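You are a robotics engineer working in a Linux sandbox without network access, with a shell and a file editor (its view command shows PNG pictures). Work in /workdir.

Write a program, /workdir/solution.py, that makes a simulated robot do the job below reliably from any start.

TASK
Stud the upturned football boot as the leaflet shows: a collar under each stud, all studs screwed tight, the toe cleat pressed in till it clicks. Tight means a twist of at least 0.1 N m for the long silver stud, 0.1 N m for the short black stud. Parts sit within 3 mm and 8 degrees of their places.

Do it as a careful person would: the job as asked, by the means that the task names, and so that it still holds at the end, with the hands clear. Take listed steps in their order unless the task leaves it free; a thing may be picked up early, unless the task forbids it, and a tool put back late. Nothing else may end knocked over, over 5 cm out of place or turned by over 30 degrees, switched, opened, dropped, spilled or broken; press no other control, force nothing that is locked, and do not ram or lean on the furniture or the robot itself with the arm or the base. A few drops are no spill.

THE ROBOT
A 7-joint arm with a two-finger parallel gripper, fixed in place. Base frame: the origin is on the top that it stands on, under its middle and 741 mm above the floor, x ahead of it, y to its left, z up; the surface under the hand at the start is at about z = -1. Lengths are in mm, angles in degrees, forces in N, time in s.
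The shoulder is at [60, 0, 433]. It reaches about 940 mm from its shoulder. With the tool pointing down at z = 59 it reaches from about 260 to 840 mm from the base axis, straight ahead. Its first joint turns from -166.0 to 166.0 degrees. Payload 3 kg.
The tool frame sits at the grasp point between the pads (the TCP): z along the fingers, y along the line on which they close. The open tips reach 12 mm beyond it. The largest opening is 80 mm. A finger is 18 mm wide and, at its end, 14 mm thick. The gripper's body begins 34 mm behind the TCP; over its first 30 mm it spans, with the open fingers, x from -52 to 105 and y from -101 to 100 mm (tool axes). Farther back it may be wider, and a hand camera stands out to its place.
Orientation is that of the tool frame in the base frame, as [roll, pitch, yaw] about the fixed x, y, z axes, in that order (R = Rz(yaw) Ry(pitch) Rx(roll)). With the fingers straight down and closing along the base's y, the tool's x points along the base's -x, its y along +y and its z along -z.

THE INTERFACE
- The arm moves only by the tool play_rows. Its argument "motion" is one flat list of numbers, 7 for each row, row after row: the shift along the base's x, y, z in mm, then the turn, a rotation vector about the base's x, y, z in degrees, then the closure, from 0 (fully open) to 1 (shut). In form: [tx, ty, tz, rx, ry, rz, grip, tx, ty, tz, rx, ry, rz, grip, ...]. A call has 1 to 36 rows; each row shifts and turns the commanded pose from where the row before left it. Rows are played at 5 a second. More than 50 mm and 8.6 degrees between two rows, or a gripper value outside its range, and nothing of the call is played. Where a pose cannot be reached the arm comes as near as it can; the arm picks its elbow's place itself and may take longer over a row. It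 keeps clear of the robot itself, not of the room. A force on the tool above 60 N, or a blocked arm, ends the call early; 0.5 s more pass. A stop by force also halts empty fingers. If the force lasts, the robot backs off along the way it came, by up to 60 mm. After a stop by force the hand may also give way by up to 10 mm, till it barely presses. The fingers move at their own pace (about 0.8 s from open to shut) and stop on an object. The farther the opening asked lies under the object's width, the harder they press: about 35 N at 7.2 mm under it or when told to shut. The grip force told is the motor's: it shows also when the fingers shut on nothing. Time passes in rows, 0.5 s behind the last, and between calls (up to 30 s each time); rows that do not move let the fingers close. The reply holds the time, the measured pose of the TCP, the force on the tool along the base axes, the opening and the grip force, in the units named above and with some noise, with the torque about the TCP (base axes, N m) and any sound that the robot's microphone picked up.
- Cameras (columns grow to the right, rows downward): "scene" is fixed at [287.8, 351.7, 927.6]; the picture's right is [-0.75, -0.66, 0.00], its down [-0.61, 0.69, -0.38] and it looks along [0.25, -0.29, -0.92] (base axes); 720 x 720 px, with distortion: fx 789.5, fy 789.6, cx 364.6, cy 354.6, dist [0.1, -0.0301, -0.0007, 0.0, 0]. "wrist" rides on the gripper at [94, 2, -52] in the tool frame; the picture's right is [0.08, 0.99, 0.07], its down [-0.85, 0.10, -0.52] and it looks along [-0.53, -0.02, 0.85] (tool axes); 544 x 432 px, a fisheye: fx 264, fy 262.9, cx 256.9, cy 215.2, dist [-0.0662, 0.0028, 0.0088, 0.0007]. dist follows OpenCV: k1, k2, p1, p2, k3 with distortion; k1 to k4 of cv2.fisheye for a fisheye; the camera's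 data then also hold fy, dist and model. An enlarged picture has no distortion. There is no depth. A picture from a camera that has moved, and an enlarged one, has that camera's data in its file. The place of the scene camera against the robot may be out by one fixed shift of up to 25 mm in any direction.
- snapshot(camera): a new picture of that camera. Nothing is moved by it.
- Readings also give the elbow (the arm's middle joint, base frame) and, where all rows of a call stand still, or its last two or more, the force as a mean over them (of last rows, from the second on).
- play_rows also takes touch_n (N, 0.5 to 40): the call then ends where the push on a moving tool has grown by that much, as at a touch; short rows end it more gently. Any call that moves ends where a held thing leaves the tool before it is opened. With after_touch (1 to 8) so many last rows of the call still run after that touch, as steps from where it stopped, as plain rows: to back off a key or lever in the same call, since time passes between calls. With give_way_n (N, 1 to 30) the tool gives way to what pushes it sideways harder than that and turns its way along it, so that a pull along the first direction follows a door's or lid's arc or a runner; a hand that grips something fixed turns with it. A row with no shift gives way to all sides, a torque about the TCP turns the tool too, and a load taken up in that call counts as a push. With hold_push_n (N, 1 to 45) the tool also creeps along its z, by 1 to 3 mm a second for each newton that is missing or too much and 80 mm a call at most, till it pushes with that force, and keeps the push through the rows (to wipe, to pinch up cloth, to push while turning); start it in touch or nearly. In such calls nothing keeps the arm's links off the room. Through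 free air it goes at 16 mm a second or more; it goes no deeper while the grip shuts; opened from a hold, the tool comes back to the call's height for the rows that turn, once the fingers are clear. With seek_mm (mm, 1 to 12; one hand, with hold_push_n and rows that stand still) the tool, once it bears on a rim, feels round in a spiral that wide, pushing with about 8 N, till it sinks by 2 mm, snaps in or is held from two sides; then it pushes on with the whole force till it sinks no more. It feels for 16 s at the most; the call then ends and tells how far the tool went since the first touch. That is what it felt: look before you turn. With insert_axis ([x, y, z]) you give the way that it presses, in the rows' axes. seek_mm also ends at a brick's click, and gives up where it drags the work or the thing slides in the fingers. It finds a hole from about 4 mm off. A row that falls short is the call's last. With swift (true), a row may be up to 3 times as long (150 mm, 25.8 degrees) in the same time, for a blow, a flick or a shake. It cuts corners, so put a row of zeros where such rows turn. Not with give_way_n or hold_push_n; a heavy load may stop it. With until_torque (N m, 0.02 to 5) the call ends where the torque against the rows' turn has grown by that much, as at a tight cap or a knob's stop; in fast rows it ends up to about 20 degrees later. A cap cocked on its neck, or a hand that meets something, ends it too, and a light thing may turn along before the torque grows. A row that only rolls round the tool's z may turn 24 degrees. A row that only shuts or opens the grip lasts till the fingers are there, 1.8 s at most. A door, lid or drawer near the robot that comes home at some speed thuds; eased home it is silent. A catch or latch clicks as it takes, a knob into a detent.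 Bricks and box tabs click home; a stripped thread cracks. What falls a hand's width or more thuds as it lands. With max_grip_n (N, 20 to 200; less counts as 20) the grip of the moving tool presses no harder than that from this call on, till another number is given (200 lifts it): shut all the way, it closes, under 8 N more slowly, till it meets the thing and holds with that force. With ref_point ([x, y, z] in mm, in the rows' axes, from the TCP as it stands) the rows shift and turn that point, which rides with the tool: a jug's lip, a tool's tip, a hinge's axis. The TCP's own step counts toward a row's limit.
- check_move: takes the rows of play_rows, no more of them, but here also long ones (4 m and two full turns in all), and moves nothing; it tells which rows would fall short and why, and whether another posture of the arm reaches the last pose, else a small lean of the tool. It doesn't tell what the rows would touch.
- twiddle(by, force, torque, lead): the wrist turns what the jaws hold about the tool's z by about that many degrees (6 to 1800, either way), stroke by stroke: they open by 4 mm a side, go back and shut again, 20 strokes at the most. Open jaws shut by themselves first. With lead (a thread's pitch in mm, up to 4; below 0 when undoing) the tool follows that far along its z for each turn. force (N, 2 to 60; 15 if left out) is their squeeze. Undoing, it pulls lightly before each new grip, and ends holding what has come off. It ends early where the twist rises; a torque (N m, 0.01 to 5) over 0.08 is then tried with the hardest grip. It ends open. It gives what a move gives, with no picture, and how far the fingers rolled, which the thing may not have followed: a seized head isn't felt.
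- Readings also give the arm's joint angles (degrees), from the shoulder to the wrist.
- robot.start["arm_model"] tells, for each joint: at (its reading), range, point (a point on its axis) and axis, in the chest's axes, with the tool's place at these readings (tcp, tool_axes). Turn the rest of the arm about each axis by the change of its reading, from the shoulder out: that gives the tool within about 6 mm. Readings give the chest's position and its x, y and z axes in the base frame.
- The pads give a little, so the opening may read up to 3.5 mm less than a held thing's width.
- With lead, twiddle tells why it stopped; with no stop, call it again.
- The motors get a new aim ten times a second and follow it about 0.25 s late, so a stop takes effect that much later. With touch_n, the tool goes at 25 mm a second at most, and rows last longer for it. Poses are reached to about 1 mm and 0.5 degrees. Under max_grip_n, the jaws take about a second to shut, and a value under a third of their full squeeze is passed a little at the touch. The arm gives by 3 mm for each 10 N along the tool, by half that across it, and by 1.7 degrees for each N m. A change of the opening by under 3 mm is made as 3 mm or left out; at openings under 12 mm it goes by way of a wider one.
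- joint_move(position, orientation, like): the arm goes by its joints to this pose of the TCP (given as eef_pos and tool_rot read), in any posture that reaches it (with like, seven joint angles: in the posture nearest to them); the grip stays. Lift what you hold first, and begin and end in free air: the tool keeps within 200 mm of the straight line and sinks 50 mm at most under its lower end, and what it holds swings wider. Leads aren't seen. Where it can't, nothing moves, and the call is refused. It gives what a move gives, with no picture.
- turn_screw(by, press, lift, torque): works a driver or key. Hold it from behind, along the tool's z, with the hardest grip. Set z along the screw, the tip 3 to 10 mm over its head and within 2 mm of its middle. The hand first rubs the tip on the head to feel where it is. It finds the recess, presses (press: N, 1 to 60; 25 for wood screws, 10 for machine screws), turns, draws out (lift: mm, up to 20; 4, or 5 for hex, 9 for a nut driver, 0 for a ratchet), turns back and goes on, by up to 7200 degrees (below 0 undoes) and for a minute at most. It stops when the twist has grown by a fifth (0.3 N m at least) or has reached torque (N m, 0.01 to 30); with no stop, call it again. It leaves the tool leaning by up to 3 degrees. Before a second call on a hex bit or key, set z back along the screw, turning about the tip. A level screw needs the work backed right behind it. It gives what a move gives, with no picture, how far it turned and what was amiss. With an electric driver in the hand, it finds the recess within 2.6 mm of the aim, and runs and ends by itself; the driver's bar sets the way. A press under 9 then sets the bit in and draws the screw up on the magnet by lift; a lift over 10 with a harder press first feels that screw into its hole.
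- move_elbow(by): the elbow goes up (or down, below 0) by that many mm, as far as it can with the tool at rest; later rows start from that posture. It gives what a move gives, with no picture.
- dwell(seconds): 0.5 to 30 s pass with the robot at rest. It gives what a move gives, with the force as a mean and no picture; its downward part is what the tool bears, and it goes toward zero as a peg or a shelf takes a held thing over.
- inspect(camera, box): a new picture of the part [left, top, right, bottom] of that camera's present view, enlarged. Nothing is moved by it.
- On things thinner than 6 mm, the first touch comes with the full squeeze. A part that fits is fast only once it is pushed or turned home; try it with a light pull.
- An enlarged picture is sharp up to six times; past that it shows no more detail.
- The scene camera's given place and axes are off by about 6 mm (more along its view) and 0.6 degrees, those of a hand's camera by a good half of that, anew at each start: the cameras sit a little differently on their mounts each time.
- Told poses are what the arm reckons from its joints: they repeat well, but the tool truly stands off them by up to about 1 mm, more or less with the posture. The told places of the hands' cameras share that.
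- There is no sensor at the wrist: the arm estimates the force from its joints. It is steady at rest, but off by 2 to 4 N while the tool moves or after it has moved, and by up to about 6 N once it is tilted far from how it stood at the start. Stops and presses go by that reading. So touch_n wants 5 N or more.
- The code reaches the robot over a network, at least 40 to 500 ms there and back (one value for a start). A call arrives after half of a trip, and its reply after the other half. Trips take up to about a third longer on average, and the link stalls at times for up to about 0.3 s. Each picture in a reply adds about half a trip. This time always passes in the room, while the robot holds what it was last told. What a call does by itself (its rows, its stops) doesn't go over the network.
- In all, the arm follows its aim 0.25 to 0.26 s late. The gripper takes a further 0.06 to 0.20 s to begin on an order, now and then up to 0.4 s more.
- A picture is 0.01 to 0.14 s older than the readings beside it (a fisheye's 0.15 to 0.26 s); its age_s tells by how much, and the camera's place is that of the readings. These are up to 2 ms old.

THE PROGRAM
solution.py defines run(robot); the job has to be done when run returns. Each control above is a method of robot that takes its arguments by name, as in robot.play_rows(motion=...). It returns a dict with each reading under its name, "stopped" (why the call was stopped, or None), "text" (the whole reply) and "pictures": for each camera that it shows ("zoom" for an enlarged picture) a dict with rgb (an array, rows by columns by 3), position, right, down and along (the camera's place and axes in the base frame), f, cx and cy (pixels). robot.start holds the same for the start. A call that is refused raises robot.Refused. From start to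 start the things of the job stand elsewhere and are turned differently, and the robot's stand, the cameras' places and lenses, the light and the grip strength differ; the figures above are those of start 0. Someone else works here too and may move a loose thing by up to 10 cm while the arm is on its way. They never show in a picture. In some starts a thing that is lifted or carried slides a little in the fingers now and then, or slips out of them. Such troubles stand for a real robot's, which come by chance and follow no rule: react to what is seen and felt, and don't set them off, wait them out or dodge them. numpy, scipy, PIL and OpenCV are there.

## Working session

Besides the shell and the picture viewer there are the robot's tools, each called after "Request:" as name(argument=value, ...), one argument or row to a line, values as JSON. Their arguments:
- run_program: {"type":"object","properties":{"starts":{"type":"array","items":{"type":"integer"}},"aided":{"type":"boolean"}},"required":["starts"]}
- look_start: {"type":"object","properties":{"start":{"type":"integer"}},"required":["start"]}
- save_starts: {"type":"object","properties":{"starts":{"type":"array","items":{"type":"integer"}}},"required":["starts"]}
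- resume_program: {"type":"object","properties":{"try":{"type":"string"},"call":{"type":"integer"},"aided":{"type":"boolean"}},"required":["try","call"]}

Start 0 reads:
time: 0.0
eef_pos: [411.3, -32.1, 383.5]
tool_rot: [179.8, 0.0, 179.8]
wrist_force: [0.0, 0.0, 0.0]
wrist_torque: [0.0, 0.0, 0.0]
opening: 80.1
finger_force: 0.0
joint angles: [0.8, -31.9, -6.1, 157.1, -3.7, 54.8, -2.1]
elbow: [-36.9, -10.1, 744.9]
chest position: [-0.1, -0.0, 433.1]
chest axes: [[1.0, -0.0004, 0.0], [0.0004, 1.0, 0.0], [0.0, 0.0, 1.0]]
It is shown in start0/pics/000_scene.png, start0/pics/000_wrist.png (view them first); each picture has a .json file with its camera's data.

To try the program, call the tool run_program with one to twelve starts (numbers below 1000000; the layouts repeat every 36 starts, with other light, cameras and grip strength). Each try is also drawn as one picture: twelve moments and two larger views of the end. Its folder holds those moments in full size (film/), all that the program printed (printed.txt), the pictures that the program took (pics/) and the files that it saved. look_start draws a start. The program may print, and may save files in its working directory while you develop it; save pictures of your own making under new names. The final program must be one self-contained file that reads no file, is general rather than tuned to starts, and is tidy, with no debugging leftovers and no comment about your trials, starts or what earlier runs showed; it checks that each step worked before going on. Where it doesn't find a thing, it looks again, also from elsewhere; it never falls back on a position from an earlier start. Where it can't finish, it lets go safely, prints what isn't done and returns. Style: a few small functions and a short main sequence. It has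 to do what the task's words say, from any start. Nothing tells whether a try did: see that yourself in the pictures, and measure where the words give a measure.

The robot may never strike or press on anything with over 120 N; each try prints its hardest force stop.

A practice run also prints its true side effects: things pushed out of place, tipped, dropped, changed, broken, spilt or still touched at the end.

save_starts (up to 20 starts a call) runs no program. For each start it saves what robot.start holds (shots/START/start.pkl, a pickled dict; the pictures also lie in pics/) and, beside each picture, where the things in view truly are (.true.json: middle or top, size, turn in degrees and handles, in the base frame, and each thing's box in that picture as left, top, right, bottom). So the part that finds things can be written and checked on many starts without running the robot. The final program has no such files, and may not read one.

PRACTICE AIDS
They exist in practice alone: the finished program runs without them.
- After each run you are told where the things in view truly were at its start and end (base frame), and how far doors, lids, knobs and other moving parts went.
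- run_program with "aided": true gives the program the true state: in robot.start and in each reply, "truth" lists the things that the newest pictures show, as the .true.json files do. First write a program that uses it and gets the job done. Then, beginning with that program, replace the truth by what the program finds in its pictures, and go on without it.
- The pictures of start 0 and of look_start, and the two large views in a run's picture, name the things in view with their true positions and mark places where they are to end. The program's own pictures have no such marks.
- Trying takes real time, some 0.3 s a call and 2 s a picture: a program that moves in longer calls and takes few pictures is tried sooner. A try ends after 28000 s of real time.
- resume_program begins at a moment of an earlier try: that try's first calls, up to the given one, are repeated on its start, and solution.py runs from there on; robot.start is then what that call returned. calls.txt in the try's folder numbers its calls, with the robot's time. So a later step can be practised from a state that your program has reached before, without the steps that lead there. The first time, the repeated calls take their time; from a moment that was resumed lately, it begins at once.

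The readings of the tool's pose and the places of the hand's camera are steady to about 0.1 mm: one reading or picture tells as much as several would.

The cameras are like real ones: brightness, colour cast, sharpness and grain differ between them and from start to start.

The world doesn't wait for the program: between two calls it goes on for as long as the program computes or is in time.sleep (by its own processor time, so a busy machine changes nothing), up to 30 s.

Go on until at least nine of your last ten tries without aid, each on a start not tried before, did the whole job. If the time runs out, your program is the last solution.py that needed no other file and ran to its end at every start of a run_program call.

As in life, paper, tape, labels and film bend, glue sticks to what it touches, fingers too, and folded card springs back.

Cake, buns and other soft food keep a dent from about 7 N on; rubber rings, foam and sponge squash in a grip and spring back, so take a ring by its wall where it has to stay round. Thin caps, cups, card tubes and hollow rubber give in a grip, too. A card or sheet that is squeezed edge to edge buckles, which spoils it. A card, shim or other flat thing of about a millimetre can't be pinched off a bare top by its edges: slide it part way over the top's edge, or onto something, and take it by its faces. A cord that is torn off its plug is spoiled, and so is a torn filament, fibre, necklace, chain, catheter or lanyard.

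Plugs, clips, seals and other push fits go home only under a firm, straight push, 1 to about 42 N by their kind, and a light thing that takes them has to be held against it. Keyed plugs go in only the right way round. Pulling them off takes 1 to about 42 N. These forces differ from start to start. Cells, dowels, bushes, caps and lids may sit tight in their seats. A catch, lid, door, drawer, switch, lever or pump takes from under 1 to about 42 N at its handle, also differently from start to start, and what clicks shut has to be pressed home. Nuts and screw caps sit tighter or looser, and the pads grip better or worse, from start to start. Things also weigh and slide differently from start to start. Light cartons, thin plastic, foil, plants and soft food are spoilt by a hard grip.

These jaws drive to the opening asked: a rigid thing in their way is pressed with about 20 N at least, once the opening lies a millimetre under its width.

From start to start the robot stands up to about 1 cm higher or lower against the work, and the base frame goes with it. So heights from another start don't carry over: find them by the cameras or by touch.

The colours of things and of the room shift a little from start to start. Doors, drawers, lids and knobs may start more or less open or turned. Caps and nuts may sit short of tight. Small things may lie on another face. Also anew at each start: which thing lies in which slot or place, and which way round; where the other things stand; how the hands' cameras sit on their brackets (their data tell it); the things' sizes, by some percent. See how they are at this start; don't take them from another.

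```bash
cd /workdir; ls -laR . | head -50; cat start0/pics/*.json; nproc; free -g
```

```text
.:
total 16
drwxr-xr-x  4 agent agent 4096 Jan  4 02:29 .
drwxr-xr-x 22 root  root  4096 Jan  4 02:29 ..
drwxr-xr-x  2 agent agent 4096 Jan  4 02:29 pics
drwxr-xr-x  3 agent agent 4096 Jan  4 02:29 start0

./pics:
total 8
drwxr-xr-x 2 agent agent 4096 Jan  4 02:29 .
drwxr-xr-x 4 agent agent 4096 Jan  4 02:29 ..

./start0:
total 12
drwxr-xr-x 3 agent agent 4096 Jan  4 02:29 .
drwxr-xr-x 4 agent agent 4096 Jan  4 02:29 ..
drwxr-xr-x 2 agent agent 4096 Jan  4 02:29 pics

./start0/pics:
total 936
drwxr-xr-x 2 agent agent   4096 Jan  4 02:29 .
drwxr-xr-x 3 agent agent   4096 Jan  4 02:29 ..
-rw-r--r-- 1 agent agent    268 Jan  1  1970 000_scene.json
-rw-r--r-- 1 agent agent 590381 Jan  1  1970 000_scene.png
-rw-r--r-- 1 agent agent    272 Jan  1  1970 000_wrist.json
-rw-r--r-- 1 agent agent 344890 Jan  1  1970 000_wrist.png
{"position": [287.8, 351.7, 927.6], "right": [-0.7492, -0.6623, 0.0], "down": [-0.6121, 0.6925, -0.3818], "along": [0.2528, -0.286, -0.9243], "f": 789.5, "cx": 364.6, "cy": 354.6, "fy": 789.6, "dist": [0.1, -0.0301, -0.0007, 0.0, 0], "model": "radial", "age_s": 0.028}{"position": [317.2, -29.8, 435.1], "right": [-0.0727, 0.9948, -0.0716], "down": [0.8471, 0.0994, 0.522], "along": [0.5264, -0.0227, -0.8499], "f": 264.0, "cx": 256.9, "cy": 215.2, "fy": 262.9, "dist": [-0.0662, 0.0028, 0.0088, 0.0007], "model": "fisheye", "age_s": 0.166}2
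               total        used        free      shared  buff/cache   available
Mem:               3           0           3           0           0           3
Swap:              0           0           0
```

View /workdir/start0/pics/000_scene.png

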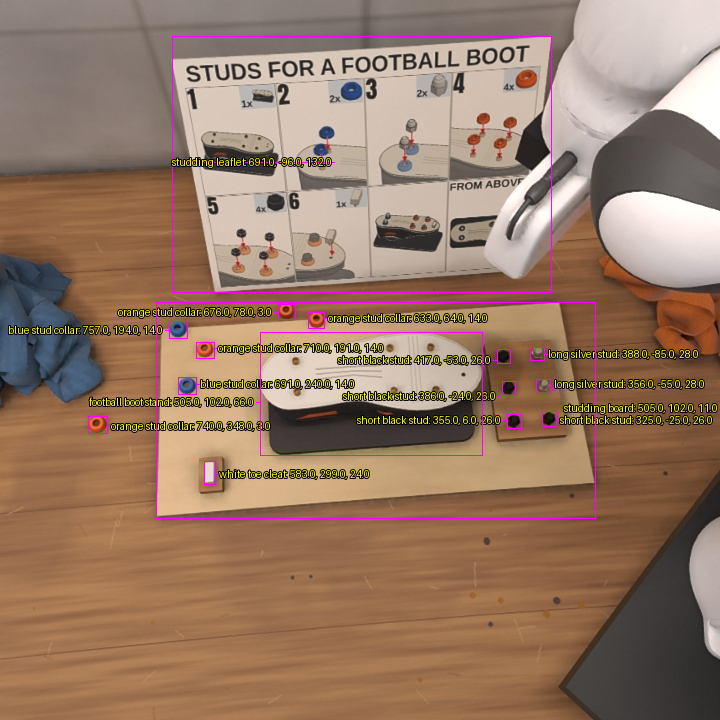

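View /workdir/start0/pics/000_wrist.png

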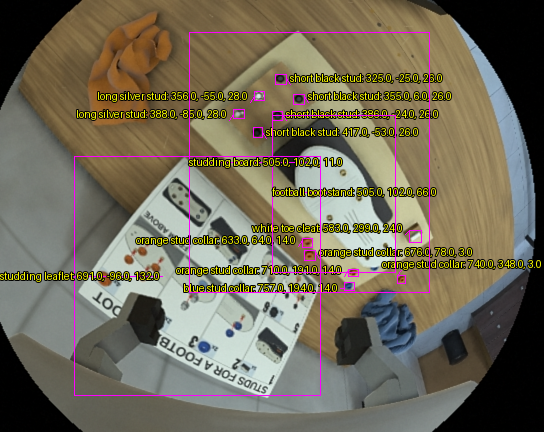

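Request:
save_starts(
  starts=[0,1,2,3,4,5,6,7,8,9,10,11,12,13,14,15,16,17,18,19],
)

```text
shots/0: start.pkl, pics/000_scene.true.json, pics/000_wrist.true.json
shots/1: start.pkl, pics/000_scene.true.json, pics/000_wrist.true.json
shots/2: start.pkl, pics/000_scene.true.json, pics/000_wrist.true.json
shots/3: start.pkl, pics/000_scene.true.json, pics/000_wrist.true.json
shots/4: start.pkl, pics/000_scene.true.json, pics/000_wrist.true.json
shots/5: start.pkl, pics/000_scene.true.json, pics/000_wrist.true.json
shots/6: start.pkl, pics/000_scene.true.json, pics/000_wrist.true.json
shots/7: start.pkl, pics/000_scene.true.json, pics/000_wrist.true.json
shots/8: start.pkl, pics/000_scene.true.json, pics/000_wrist.true.json
shots/9: start.pkl, pics/000_scene.true.json, pics/000_wrist.true.json
shots/10: start.pkl, pics/000_scene.true.json, pics/000_wrist.true.json
shots/11: start.pkl, pics/000_scene.true.json, pics/000_wrist.true.json
shots/12: start.pkl, pics/000_scene.true.json, pics/000_wrist.true.json
shots/13: start.pkl, pics/000_scene.true.json, pics/000_wrist.true.json
shots/14: start.pkl, pics/000_scene.true.json, pics/000_wrist.true.json
shots/15: start.pkl, pics/000_scene.true.json, pics/000_wrist.true.json
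shots/16: start.pkl, pics/000_scene.true.json, pics/000_wrist.true.json
shots/17: start.pkl, pics/000_scene.true.json, pics/000_wrist.true.json
shots/18: start.pkl, pics/000_scene.true.json, pics/000_wrist.true.json
shots/19: start.pkl, pics/000_scene.true.json, pics/000_wrist.true.json
```

```bash
cd /workdir; ls -R shots/0; cat shots/0/pics/000_scene.true.json; echo; python3 -c "
import pickle
d=pickle.load(open('shots/0/start.pkl','rb'))
for k,v in d.items():
    if k=='pictures':
        for c,p in v.items():
            print(c,{a:(b.shape if a=='rgb' else b) for a,b in p.items()})
    else: print(k,v)
"; python3 -c "import cv2,scipy,numpy,sys;print(cv2.__version__,scipy.__version__,numpy.__version__,sys.version)"; pip list 2>/dev/null
```

```text
shots/0:
pics
start.pkl

shots/0/pics:
000_scene.json
000_scene.png
000_scene.true.json
000_wrist.json
000_wrist.png
000_wrist.true.json
{"time_s": 0.0, "things": [{"name": "blue stud collar", "centre": [757.0, 194.0, 14.0], "size": [21.0, 21.0, 7.0], "yaw": 177.0, "tilt": 0, "foot_top_z": [10.0, 18.0], "box": [169, 321, 187, 338]}, {"name": "blue stud collar", "centre": [691.0, 240.0, 14.0], "size": [21.0, 21.0, 7.0], "yaw": 78.0, "tilt": 0, "foot_top_z": [10.0, 18.0], "box": [178, 377, 196, 394]}, {"name": "orange stud collar", "centre": [676.0, 78.0, 3.0], "size": [21.0, 21.0, 7.0], "yaw": 18.0, "tilt": 0, "foot_top_z": [-1.0, 7.0], "box": [278, 304, 295, 319]}, {"name": "orange stud collar", "centre": [710.0, 191.0, 14.0], "size": [21.0, 21.0, 7.0], "yaw": -79.0, "tilt": 0, "foot_top_z": [10.0, 18.0], "box": [196, 342, 214, 358]}, {"name": "orange stud collar", "centre": [740.0, 348.0, 3.0], "size": [21.0, 21.0, 7.0], "yaw": -144.0, "tilt": 0, "foot_top_z": [-1.0, 7.0], "box": [88, 416, 107, 433]}, {"name": "orange stud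 collar", "centre": [633.0, 64.0, 14.0], "size": [21.0, 21.0, 7.0], "yaw": -32.0, "tilt": 0, "foot_top_z": [10.0, 18.0], "box": [308, 312, 324, 328]}, {"name": "long silver stud", "centre": [356.0, -55.0, 28.0], "size": [16.0, 14.0, 22.0], "yaw": -57.0, "tilt": 0, "foot_top_z": [17.0, 38.0], "box": [536, 379, 550, 393]}, {"name": "long silver stud", "centre": [388.0, -85.0, 28.0], "size": [16.0, 14.0, 22.0], "yaw": -166.0, "tilt": 0, "foot_top_z": [17.0, 38.0], "box": [530, 347, 544, 360]}, {"name": "short black stud", "centre": [386.0, -24.0, 26.0], "size": [16.0, 14.0, 18.0], "yaw": -116.0, "tilt": 0, "foot_top_z": [17.0, 35.0], "box": [502, 381, 515, 395]}, {"name": "short black stud", "centre": [417.0, -53.0, 26.0], "size": [16.0, 14.0, 18.0], "yaw": -133.0, "tilt": 0, "foot_top_z": [17.0, 35.0], "box": [497, 349, 510, 363]}, {"name": "short black stud", "centre": [325.0, -25.0, 26.0], "size": [16.0, 14.0, 18.0], "yaw": 106.0, "tilt": 0, "foot_top_z": [17.0, 35.0], "box": [542, 411, 556, 426]}, {"name": "short black stud", "centre": [355.0, 6.0, 26.0], "size": [16.0, 14.0, 18.0], "yaw": 47.0, "tilt": 0, "foot_top_z": [17.0, 35.0], "box": [507, 414, 521, 428]}, {"name": "white toe cleat", "centre": [583.0, 299.0, 24.0], "size": [11.0, 24.0, 19.0], "yaw": 47.0, "tilt": 0, "foot_top_z": [15.0, 34.0], "box": [204, 461, 215, 484]}, {"name": "football boot stand", "centre": [505.0, 102.0, 66.0], "size": [253.0, 122.0, 111.0], "yaw": -133.0, "tilt": 0, "foot_top_z": [10.0, 121.0], "box": [260, 332, 482, 455]}, {"name": "studding board", "centre": [505.0, 102.0, 11.0], "size": [525.0, 244.0, 24.0], "yaw": -133.0, "tilt": 0, "foot_top_z": [-1.0, 23.0], "box": [156, 302, 595, 518]}, {"name": "studding leaflet", "centre": [691.0, -96.0, 132.0], "size": [420.0, 193.0, 265.0], "yaw":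 -133.0, "tilt": 0, "foot_top_z": [-1.0, 264.0], "box": [172, 36, 551, 292]}]}
stopped None
text time: 0.0
eef_pos: [411.3, -32.1, 383.5]
tool_rot: [179.8, 0.0, 179.8]
wrist_force: [0.0, 0.0, 0.0]
wrist_torque: [0.0, 0.0, 0.0]
opening: 80.1
finger_force: 0.0
joint angles: [0.8, -31.9, -6.1, 157.1, -3.7, 54.8, -2.1]
elbow: [-36.9, -10.1, 744.9]
chest position: [-0.1, -0.0, 433.1]
chest axes: [[1.0, -0.0004, 0.0], [0.0004, 1.0, 0.0], [0.0, 0.0, 1.0]]
time 0.0
eef_pos [411.3, -32.1, 383.5]
tool_rot [179.8, 0.0, 179.8]
wrist_force [0.0, 0.0, 0.0]
wrist_torque [0.0, 0.0, 0.0]
opening 80.1
finger_force 0.0
joint angles [0.8, -31.9, -6.1, 157.1, -3.7, 54.8, -2.1]
elbow [-36.9, -10.1, 744.9]
chest position [-0.1, -0.0, 433.1]
chest axes [[1.0, -0.0004, 0.0], [0.0004, 1.0, 0.0], [0.0, 0.0, 1.0]]
scene {'position': array([287.8, 351.7, 927.6]), 'right': array([-0.7492, -0.6623,  0.    ]), 'down': array([-0.6121,  0.6925, -0.3818]), 'along': array([ 0.2528, -0.286 , -0.9243]), 'f': 789.5, 'cx': 364.6, 'cy': 354.6, 'fy': 789.6, 'dist': array([ 0.1   , -0.0301, -0.0007,  0.    ,  0.    ]), 'model': 'radial', 'age_s': 0.028, 'rgb': (720, 720, 3)}
wrist {'position': array([317.2, -29.8, 435.1]), 'right': array([-0.0727,  0.9948, -0.0716]), 'down': array([0.8471, 0.0994, 0.522 ]), 'along': array([ 0.5264, -0.0227, -0.8499]), 'f': 264.0, 'cx': 256.9, 'cy': 215.2, 'fy': 262.9, 'dist': array([-0.0662,  0.0028,  0.0088,  0.0007]), 'model': 'fisheye', 'age_s': 0.166, 'rgb': (432, 544, 3)}
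arm_model {'at': [0.76, -31.95, -6.07, 157.05, -3.74, 54.8, -2.06], 'range': [[-164.0, 164.0], [-99.0, 99.0], [-164.0, 164.0], [6.0, 174.0], [-164.0, 164.0], [-33.0, 179.0], [-209.0, 119.0]], 'point': [[60.0, 0.0, 0.0], [60.0, 0.0, 0.0], [-107.2, -2.2, 268.2], [-37.5, -10.0, 311.6], [323.3, -29.1, 157.6], [323.3, -29.1, 157.6], [411.3, -32.2, 50.6]], 'axis': [[0.0, 0.0, 1.0], [-0.0133, 0.9999, 0.0], [-0.5291, -0.007, 0.8485], [0.0765, 0.9955, 0.0559], [0.8167, -0.0304, -0.5762], [0.0391, 0.9992, 0.0027], [0.0004, 0.0026, -1.0]], 'slides': [False, False, False, False, False, False, False], 'tcp': [411.3, -32.0, -49.4], 'tool_axes': [[-1.0, 0.003, -0.0004], [0.003, 1.0, 0.0026], [0.0004, 0.0026, -1.0]]}
4.12.0 1.16.1 2.3.5 3.13.15 (main, Aug  5 2026, 12:25:43) [GCC 15.3.0]
```

Request:
save_starts(
  starts=[20,21,22,23,24,25,26,27,28,29,30,31,32,33,34,35],
)

```text
shots/20: start.pkl, pics/000_scene.true.json, pics/000_wrist.true.json
shots/21: start.pkl, pics/000_scene.true.json, pics/000_wrist.true.json
shots/22: start.pkl, pics/000_scene.true.json, pics/000_wrist.true.json
shots/23: start.pkl, pics/000_scene.true.json, pics/000_wrist.true.json
shots/24: start.pkl, pics/000_scene.true.json, pics/000_wrist.true.json
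shots/25: start.pkl, pics/000_scene.true.json, pics/000_wrist.true.json
shots/26: start.pkl, pics/000_scene.true.json, pics/000_wrist.true.json
shots/27: start.pkl, pics/000_scene.true.json, pics/000_wrist.true.json
shots/28: start.pkl, pics/000_scene.true.json, pics/000_wrist.true.json
shots/29: start.pkl, pics/000_scene.true.json, pics/000_wrist.true.json
shots/30: start.pkl, pics/000_scene.true.json, pics/000_wrist.true.json
shots/31: start.pkl, pics/000_scene.true.json, pics/000_wrist.true.json
shots/32: start.pkl, pics/000_scene.true.json, pics/000_wrist.true.json
shots/33: start.pkl, pics/000_scene.true.json, pics/000_wrist.true.json
shots/34: start.pkl, pics/000_scene.true.json, pics/000_wrist.true.json
shots/35: start.pkl, pics/000_scene.true.json, pics/000_wrist.true.json
```

```bash
cd /workdir; mkdir -p dev view; cat > dev/mont.py <<'E'
import cv2,numpy as np,sys
def mont(ims,cols,size=None,labels=None):
    out=[]
    for i,im in enumerate(ims):
        if size: im=cv2.resize(im,size,interpolation=cv2.INTER_AREA if size[0]<im.shape[1] else cv2.INTER_CUBIC)
        im=im.copy()
        if labels is not None: cv2.putText(im,str(labels[i]),(4,18),0,0.55,(0,255,255),2)
        out.append(im)
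    while len(out)%cols: out.append(np.zeros_like(out[0]))
    return np.vstack([np.hstack(out[i:i+cols]) for i in range(0,len(out),cols)])
E
python3 -c "
import sys;sys.path.insert(0,'dev')
from mont import *
for k in range(4):
    r=range(k*9,k*9+9)
    cv2.imwrite(f'view/m{k}.png',mont([cv2.imread(f'shots/{i}/pics/000_scene.png') for i in r],3,(600,600),list(r)))
"
python3 -c "
import json,pickle
for i in range(36):
    t=json.load(open(f'shots/{i}/pics/000_scene.true.json'))['things']
    w=json.load(open(f'shots/{i}/pics/000_wrist.true.json'))['things']
    d=pickle.load(open(f'shots/{i}/start.pkl','rb'))
    from collections import Counter
    print(i,d['eef_pos'],d['tool_rot'],d['pictures']['scene']['position'],len(t),len(w),dict(Counter(x['name'] for x in t)))
"
```

```text
0 [411.3, -32.1, 383.5] [179.8, 0.0, 179.8] [287.8 351.7 927.6] 16 16 {'blue stud collar': 2, 'orange stud collar': 4, 'long silver stud': 2, 'short black stud': 4, 'white toe cleat': 1, 'football boot stand': 1, 'studding board': 1, 'studding leaflet': 1}
1 [144.4, 453.3, 334.2] [-180.0, 0.0, 179.9] [986.3  87.1 891. ] 14 14 {'blue stud collar': 2, 'orange stud collar': 4, 'long silver stud': 2, 'short black stud': 4, 'white toe cleat': 1, 'blue work t-shirt': 1}
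2 [474.3, 288.2, 370.1] [180.0, 0.0, -180.0] [752.2 804.5 640.1] 15 15 {'blue stud collar': 2, 'orange stud collar': 4, 'long silver stud': 2, 'short black stud': 4, 'white toe cleat': 1, 'football boot stand': 1, 'studding board': 1}
3 [454.2, 154.9, 302.2] [180.0, 0.0, 180.0] [1144.9   38.6  643.6] 16 16 {'blue stud collar': 2, 'orange stud collar': 4, 'long silver stud': 2, 'short black stud': 4, 'white toe cleat': 1, 'football boot stand': 1, 'studding board': 1, 'studding leaflet': 1}
4 [254.0, 488.2, 399.1] [179.9, 0.0, -179.9] [-122.3  136.7  782. ] 13 13 {'blue stud collar': 1, 'orange stud collar': 3, 'long silver stud': 2, 'short black stud': 4, 'white toe cleat': 1, 'football boot stand': 1, 'studding board': 1}
5 [416.6, 247.6, 347.4] [-180.0, 0.0, 179.8] [ 969.9 -186.5  696.8] 16 16 {'blue stud collar': 2, 'orange stud collar': 4, 'long silver stud': 2, 'short black stud': 4, 'white toe cleat': 1, 'football boot stand': 1, 'studding leaflet': 1, 'studding board': 1}
6 [480.9, 63.8, 410.2] [-180.0, 0.0, -180.0] [1028.8   60.6  751.7] 14 14 {'blue stud collar': 2, 'orange stud collar': 4, 'long silver stud': 2, 'short black stud': 4, 'white toe cleat': 1, 'football boot stand': 1}
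7 [16.6, 529.2, 375.8] [-180.0, 0.0, -180.0] [  28.6  393.2 1006.3] 13 13 {'blue stud collar': 2, 'orange stud collar': 4, 'long silver stud': 2, 'short black stud': 4, 'white toe cleat': 1}
8 [424.7, -233.8, 373.9] [179.9, -0.1, 179.9] [496.8 901.2 395.1] 16 16 {'blue stud collar': 2, 'orange stud collar': 4, 'long silver stud': 2, 'short black stud': 4, 'white toe cleat': 1, 'studding leaflet': 1, 'orange buffing cloth': 1, 'football boot stand': 1}
9 [273.2, 347.0, 375.2] [-179.9, -0.1, 179.9] [957.7 -20.4 747.9] 16 16 {'blue stud collar': 2, 'orange stud collar': 4, 'long silver stud': 2, 'short black stud': 4, 'white toe cleat': 1, 'football boot stand': 1, 'blue work t-shirt': 1, 'studding leaflet': 1}
10 [470.1, -120.6, 360.3] [180.0, 0.0, 179.9] [ 10.3 167.3 805.1] 16 16 {'blue stud collar': 2, 'orange stud collar': 4, 'long silver stud': 2, 'short black stud': 4, 'white toe cleat': 1, 'studding leaflet': 1, 'football boot stand': 1, 'orange buffing cloth': 1}
11 [415.0, 288.6, 389.5] [180.0, 0.0, 180.0] [ 11.5 135.4 842.2] 15 15 {'blue stud collar': 2, 'orange stud collar': 4, 'long silver stud': 2, 'short black stud': 4, 'white toe cleat': 1, 'football boot stand': 1, 'studding board': 1}
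12 [485.1, -16.8, 392.7] [180.0, 0.0, 180.0] [116.3 243.7 767.3] 15 15 {'blue stud collar': 2, 'orange stud collar': 4, 'long silver stud': 2, 'short black stud': 4, 'white toe cleat': 1, 'football boot stand': 1, 'studding board': 1}
13 [435.9, -198.7, 348.5] [-179.9, 0.0, -180.0] [215.1 188.9 951. ] 16 16 {'blue stud collar': 2, 'orange stud collar': 4, 'long silver stud': 2, 'short black stud': 4, 'white toe cleat': 1, 'orange buffing cloth': 1, 'studding leaflet': 1, 'football boot stand': 1}
14 [476.0, -15.8, 316.9] [180.0, 0.0, 179.9] [878.4 109.  828.2] 14 14 {'blue stud collar': 2, 'orange stud collar': 4, 'long silver stud': 2, 'short black stud': 4, 'white toe cleat': 1, 'football boot stand': 1}
15 [488.1, -228.4, 303.3] [-180.0, 0.0, 180.0] [337.4 280.1 964.4] 16 16 {'blue stud collar': 2, 'orange stud collar': 4, 'long silver stud': 2, 'short black stud': 4, 'white toe cleat': 1, 'studding leaflet': 1, 'orange buffing cloth': 1, 'football boot stand': 1}
16 [236.1, 399.0, 346.7] [-180.0, 0.0, 180.0] [1080.4 -146.8  609.3] 14 14 {'blue stud collar': 2, 'orange stud collar': 4, 'long silver stud': 2, 'short black stud': 4, 'white toe cleat': 1, 'blue work t-shirt': 1}
17 [453.2, 83.0, 306.3] [180.0, 0.0, -179.9] [946.2 119.1 817.8] 15 15 {'blue stud collar': 2, 'orange stud collar': 4, 'long silver stud': 2, 'short black stud': 4, 'white toe cleat': 1, 'football boot stand': 1, 'studding board': 1}
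18 [506.6, -28.0, 381.2] [-180.0, 0.0, -180.0] [930.7 152.6 743.3] 13 13 {'blue stud collar': 1, 'orange stud collar': 4, 'long silver stud': 2, 'short black stud': 4, 'white toe cleat': 1, 'football boot stand': 1}
19 [483.5, 41.3, 337.5] [180.0, 0.0, 179.9] [214.  -39.  937.8] 14 14 {'blue stud collar': 2, 'orange stud collar': 4, 'long silver stud': 2, 'short black stud': 4, 'white toe cleat': 1, 'football boot stand': 1}
20 [495.9, 232.6, 318.7] [-180.0, 0.0, 180.0] [ 63.8 409.8 968.8] 16 16 {'blue stud collar': 2, 'orange stud collar': 4, 'long silver stud': 2, 'short black stud': 4, 'white toe cleat': 1, 'studding leaflet': 1, 'football boot stand': 1, 'studding board': 1}
21 [453.6, 188.3, 370.3] [180.0, 0.0, 180.0] [636.1 779.2 750.6] 16 16 {'blue stud collar': 2, 'orange stud collar': 4, 'long silver stud': 2, 'short black stud': 4, 'white toe cleat': 1, 'football boot stand': 1, 'studding board': 1, 'studding leaflet': 1}
22 [153.2, 352.3, 354.4] [180.0, 0.0, 179.8] [1093.  -146.7 1121.8] 14 14 {'blue stud collar': 2, 'orange stud collar': 4, 'long silver stud': 2, 'short black stud': 4, 'white toe cleat': 1, 'blue work t-shirt': 1}
23 [462.8, 259.7, 374.1] [-180.0, 0.0, -180.0] [-12.  230.4 848.2] 16 16 {'blue stud collar': 2, 'orange stud collar': 4, 'long silver stud': 2, 'short black stud': 4, 'white toe cleat': 1, 'football boot stand': 1, 'studding board': 1, 'studding leaflet': 1}
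24 [416.8, 153.2, 337.9] [180.0, 0.0, -180.0] [ 761.7  865.6 1092.3] 15 15 {'blue stud collar': 2, 'orange stud collar': 4, 'long silver stud': 2, 'short black stud': 4, 'white toe cleat': 1, 'football boot stand': 1, 'studding board': 1}
25 [469.7, 122.3, 328.2] [180.0, 0.1, 180.0] [856.  212.1 829.6] 15 15 {'blue stud collar': 2, 'orange stud collar': 4, 'long silver stud': 2, 'short black stud': 4, 'white toe cleat': 1, 'football boot stand': 1, 'studding board': 1}
26 [462.1, 174.3, 398.0] [180.0, 0.0, -179.9] [954.9  27.1 801.4] 15 15 {'blue stud collar': 2, 'orange stud collar': 4, 'long silver stud': 2, 'short black stud': 4, 'white toe cleat': 1, 'football boot stand': 1, 'studding board': 1}
27 [323.8, 407.1, 309.0] [-180.0, 0.0, 179.9] [460.7 695.7 774.8] 13 13 {'blue stud collar': 1, 'orange stud collar': 4, 'long silver stud': 2, 'short black stud': 4, 'white toe cleat': 1, 'football boot stand': 1}
28 [300.3, 440.5, 369.9] [180.0, 0.0, 179.9] [972.2 -45.1 729.9] 16 16 {'blue stud collar': 2, 'orange stud collar': 4, 'long silver stud': 2, 'short black stud': 4, 'white toe cleat': 1, 'studding leaflet': 1, 'blue work t-shirt': 1, 'football boot stand': 1}
29 [397.7, -188.2, 312.8] [179.9, 0.0, 179.7] [896.5  -3.1 736.6] 16 16 {'blue stud collar': 2, 'orange stud collar': 4, 'long silver stud': 2, 'short black stud': 4, 'white toe cleat': 1, 'football boot stand': 1, 'studding board': 1, 'studding leaflet': 1}
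30 [243.4, 399.8, 314.5] [180.0, 0.0, 179.9] [-381.4 1145.9  934.8] 15 15 {'blue stud collar': 2, 'orange stud collar': 3, 'long silver stud': 2, 'short black stud': 4, 'white toe cleat': 1, 'football boot stand': 1, 'studding board': 1, 'studding leaflet': 1}
31 [430.7, -223.0, 299.8] [180.0, 0.0, 180.0] [985.1 178.9 733.3] 16 16 {'blue stud collar': 2, 'orange stud collar': 4, 'long silver stud': 2, 'short black stud': 4, 'white toe cleat': 1, 'football boot stand': 1, 'studding board': 1, 'studding leaflet': 1}
32 [465.0, 116.1, 422.5] [-180.0, 0.0, 180.0] [-258.9 1281.9  868.8] 15 15 {'blue stud collar': 2, 'orange stud collar': 4, 'long silver stud': 2, 'short black stud': 4, 'white toe cleat': 1, 'orange buffing cloth': 1, 'studding leaflet': 1}
33 [306.0, 281.4, 353.9] [-179.9, -0.1, -180.0] [938.2  88.2 865.3] 16 16 {'blue stud collar': 2, 'orange stud collar': 4, 'long silver stud': 2, 'short black stud': 4, 'white toe cleat': 1, 'football boot stand': 1, 'blue work t-shirt': 1, 'studding board': 1}
34 [446.3, 30.4, 350.8] [-180.0, 0.0, -180.0] [374.2 402.1 939.8] 16 16 {'blue stud collar': 2, 'orange stud collar': 4, 'long silver stud': 2, 'short black stud': 4, 'white toe cleat': 1, 'football boot stand': 1, 'studding board': 1, 'studding leaflet': 1}
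35 [494.4, -69.4, 337.9] [180.0, 0.0, 179.9] [593.6 -68.9 958.6] 15 15 {'blue stud collar': 2, 'orange stud collar': 4, 'long silver stud': 2, 'short black stud': 4, 'white toe cleat': 1, 'football boot stand': 1, 'studding board': 1}
```

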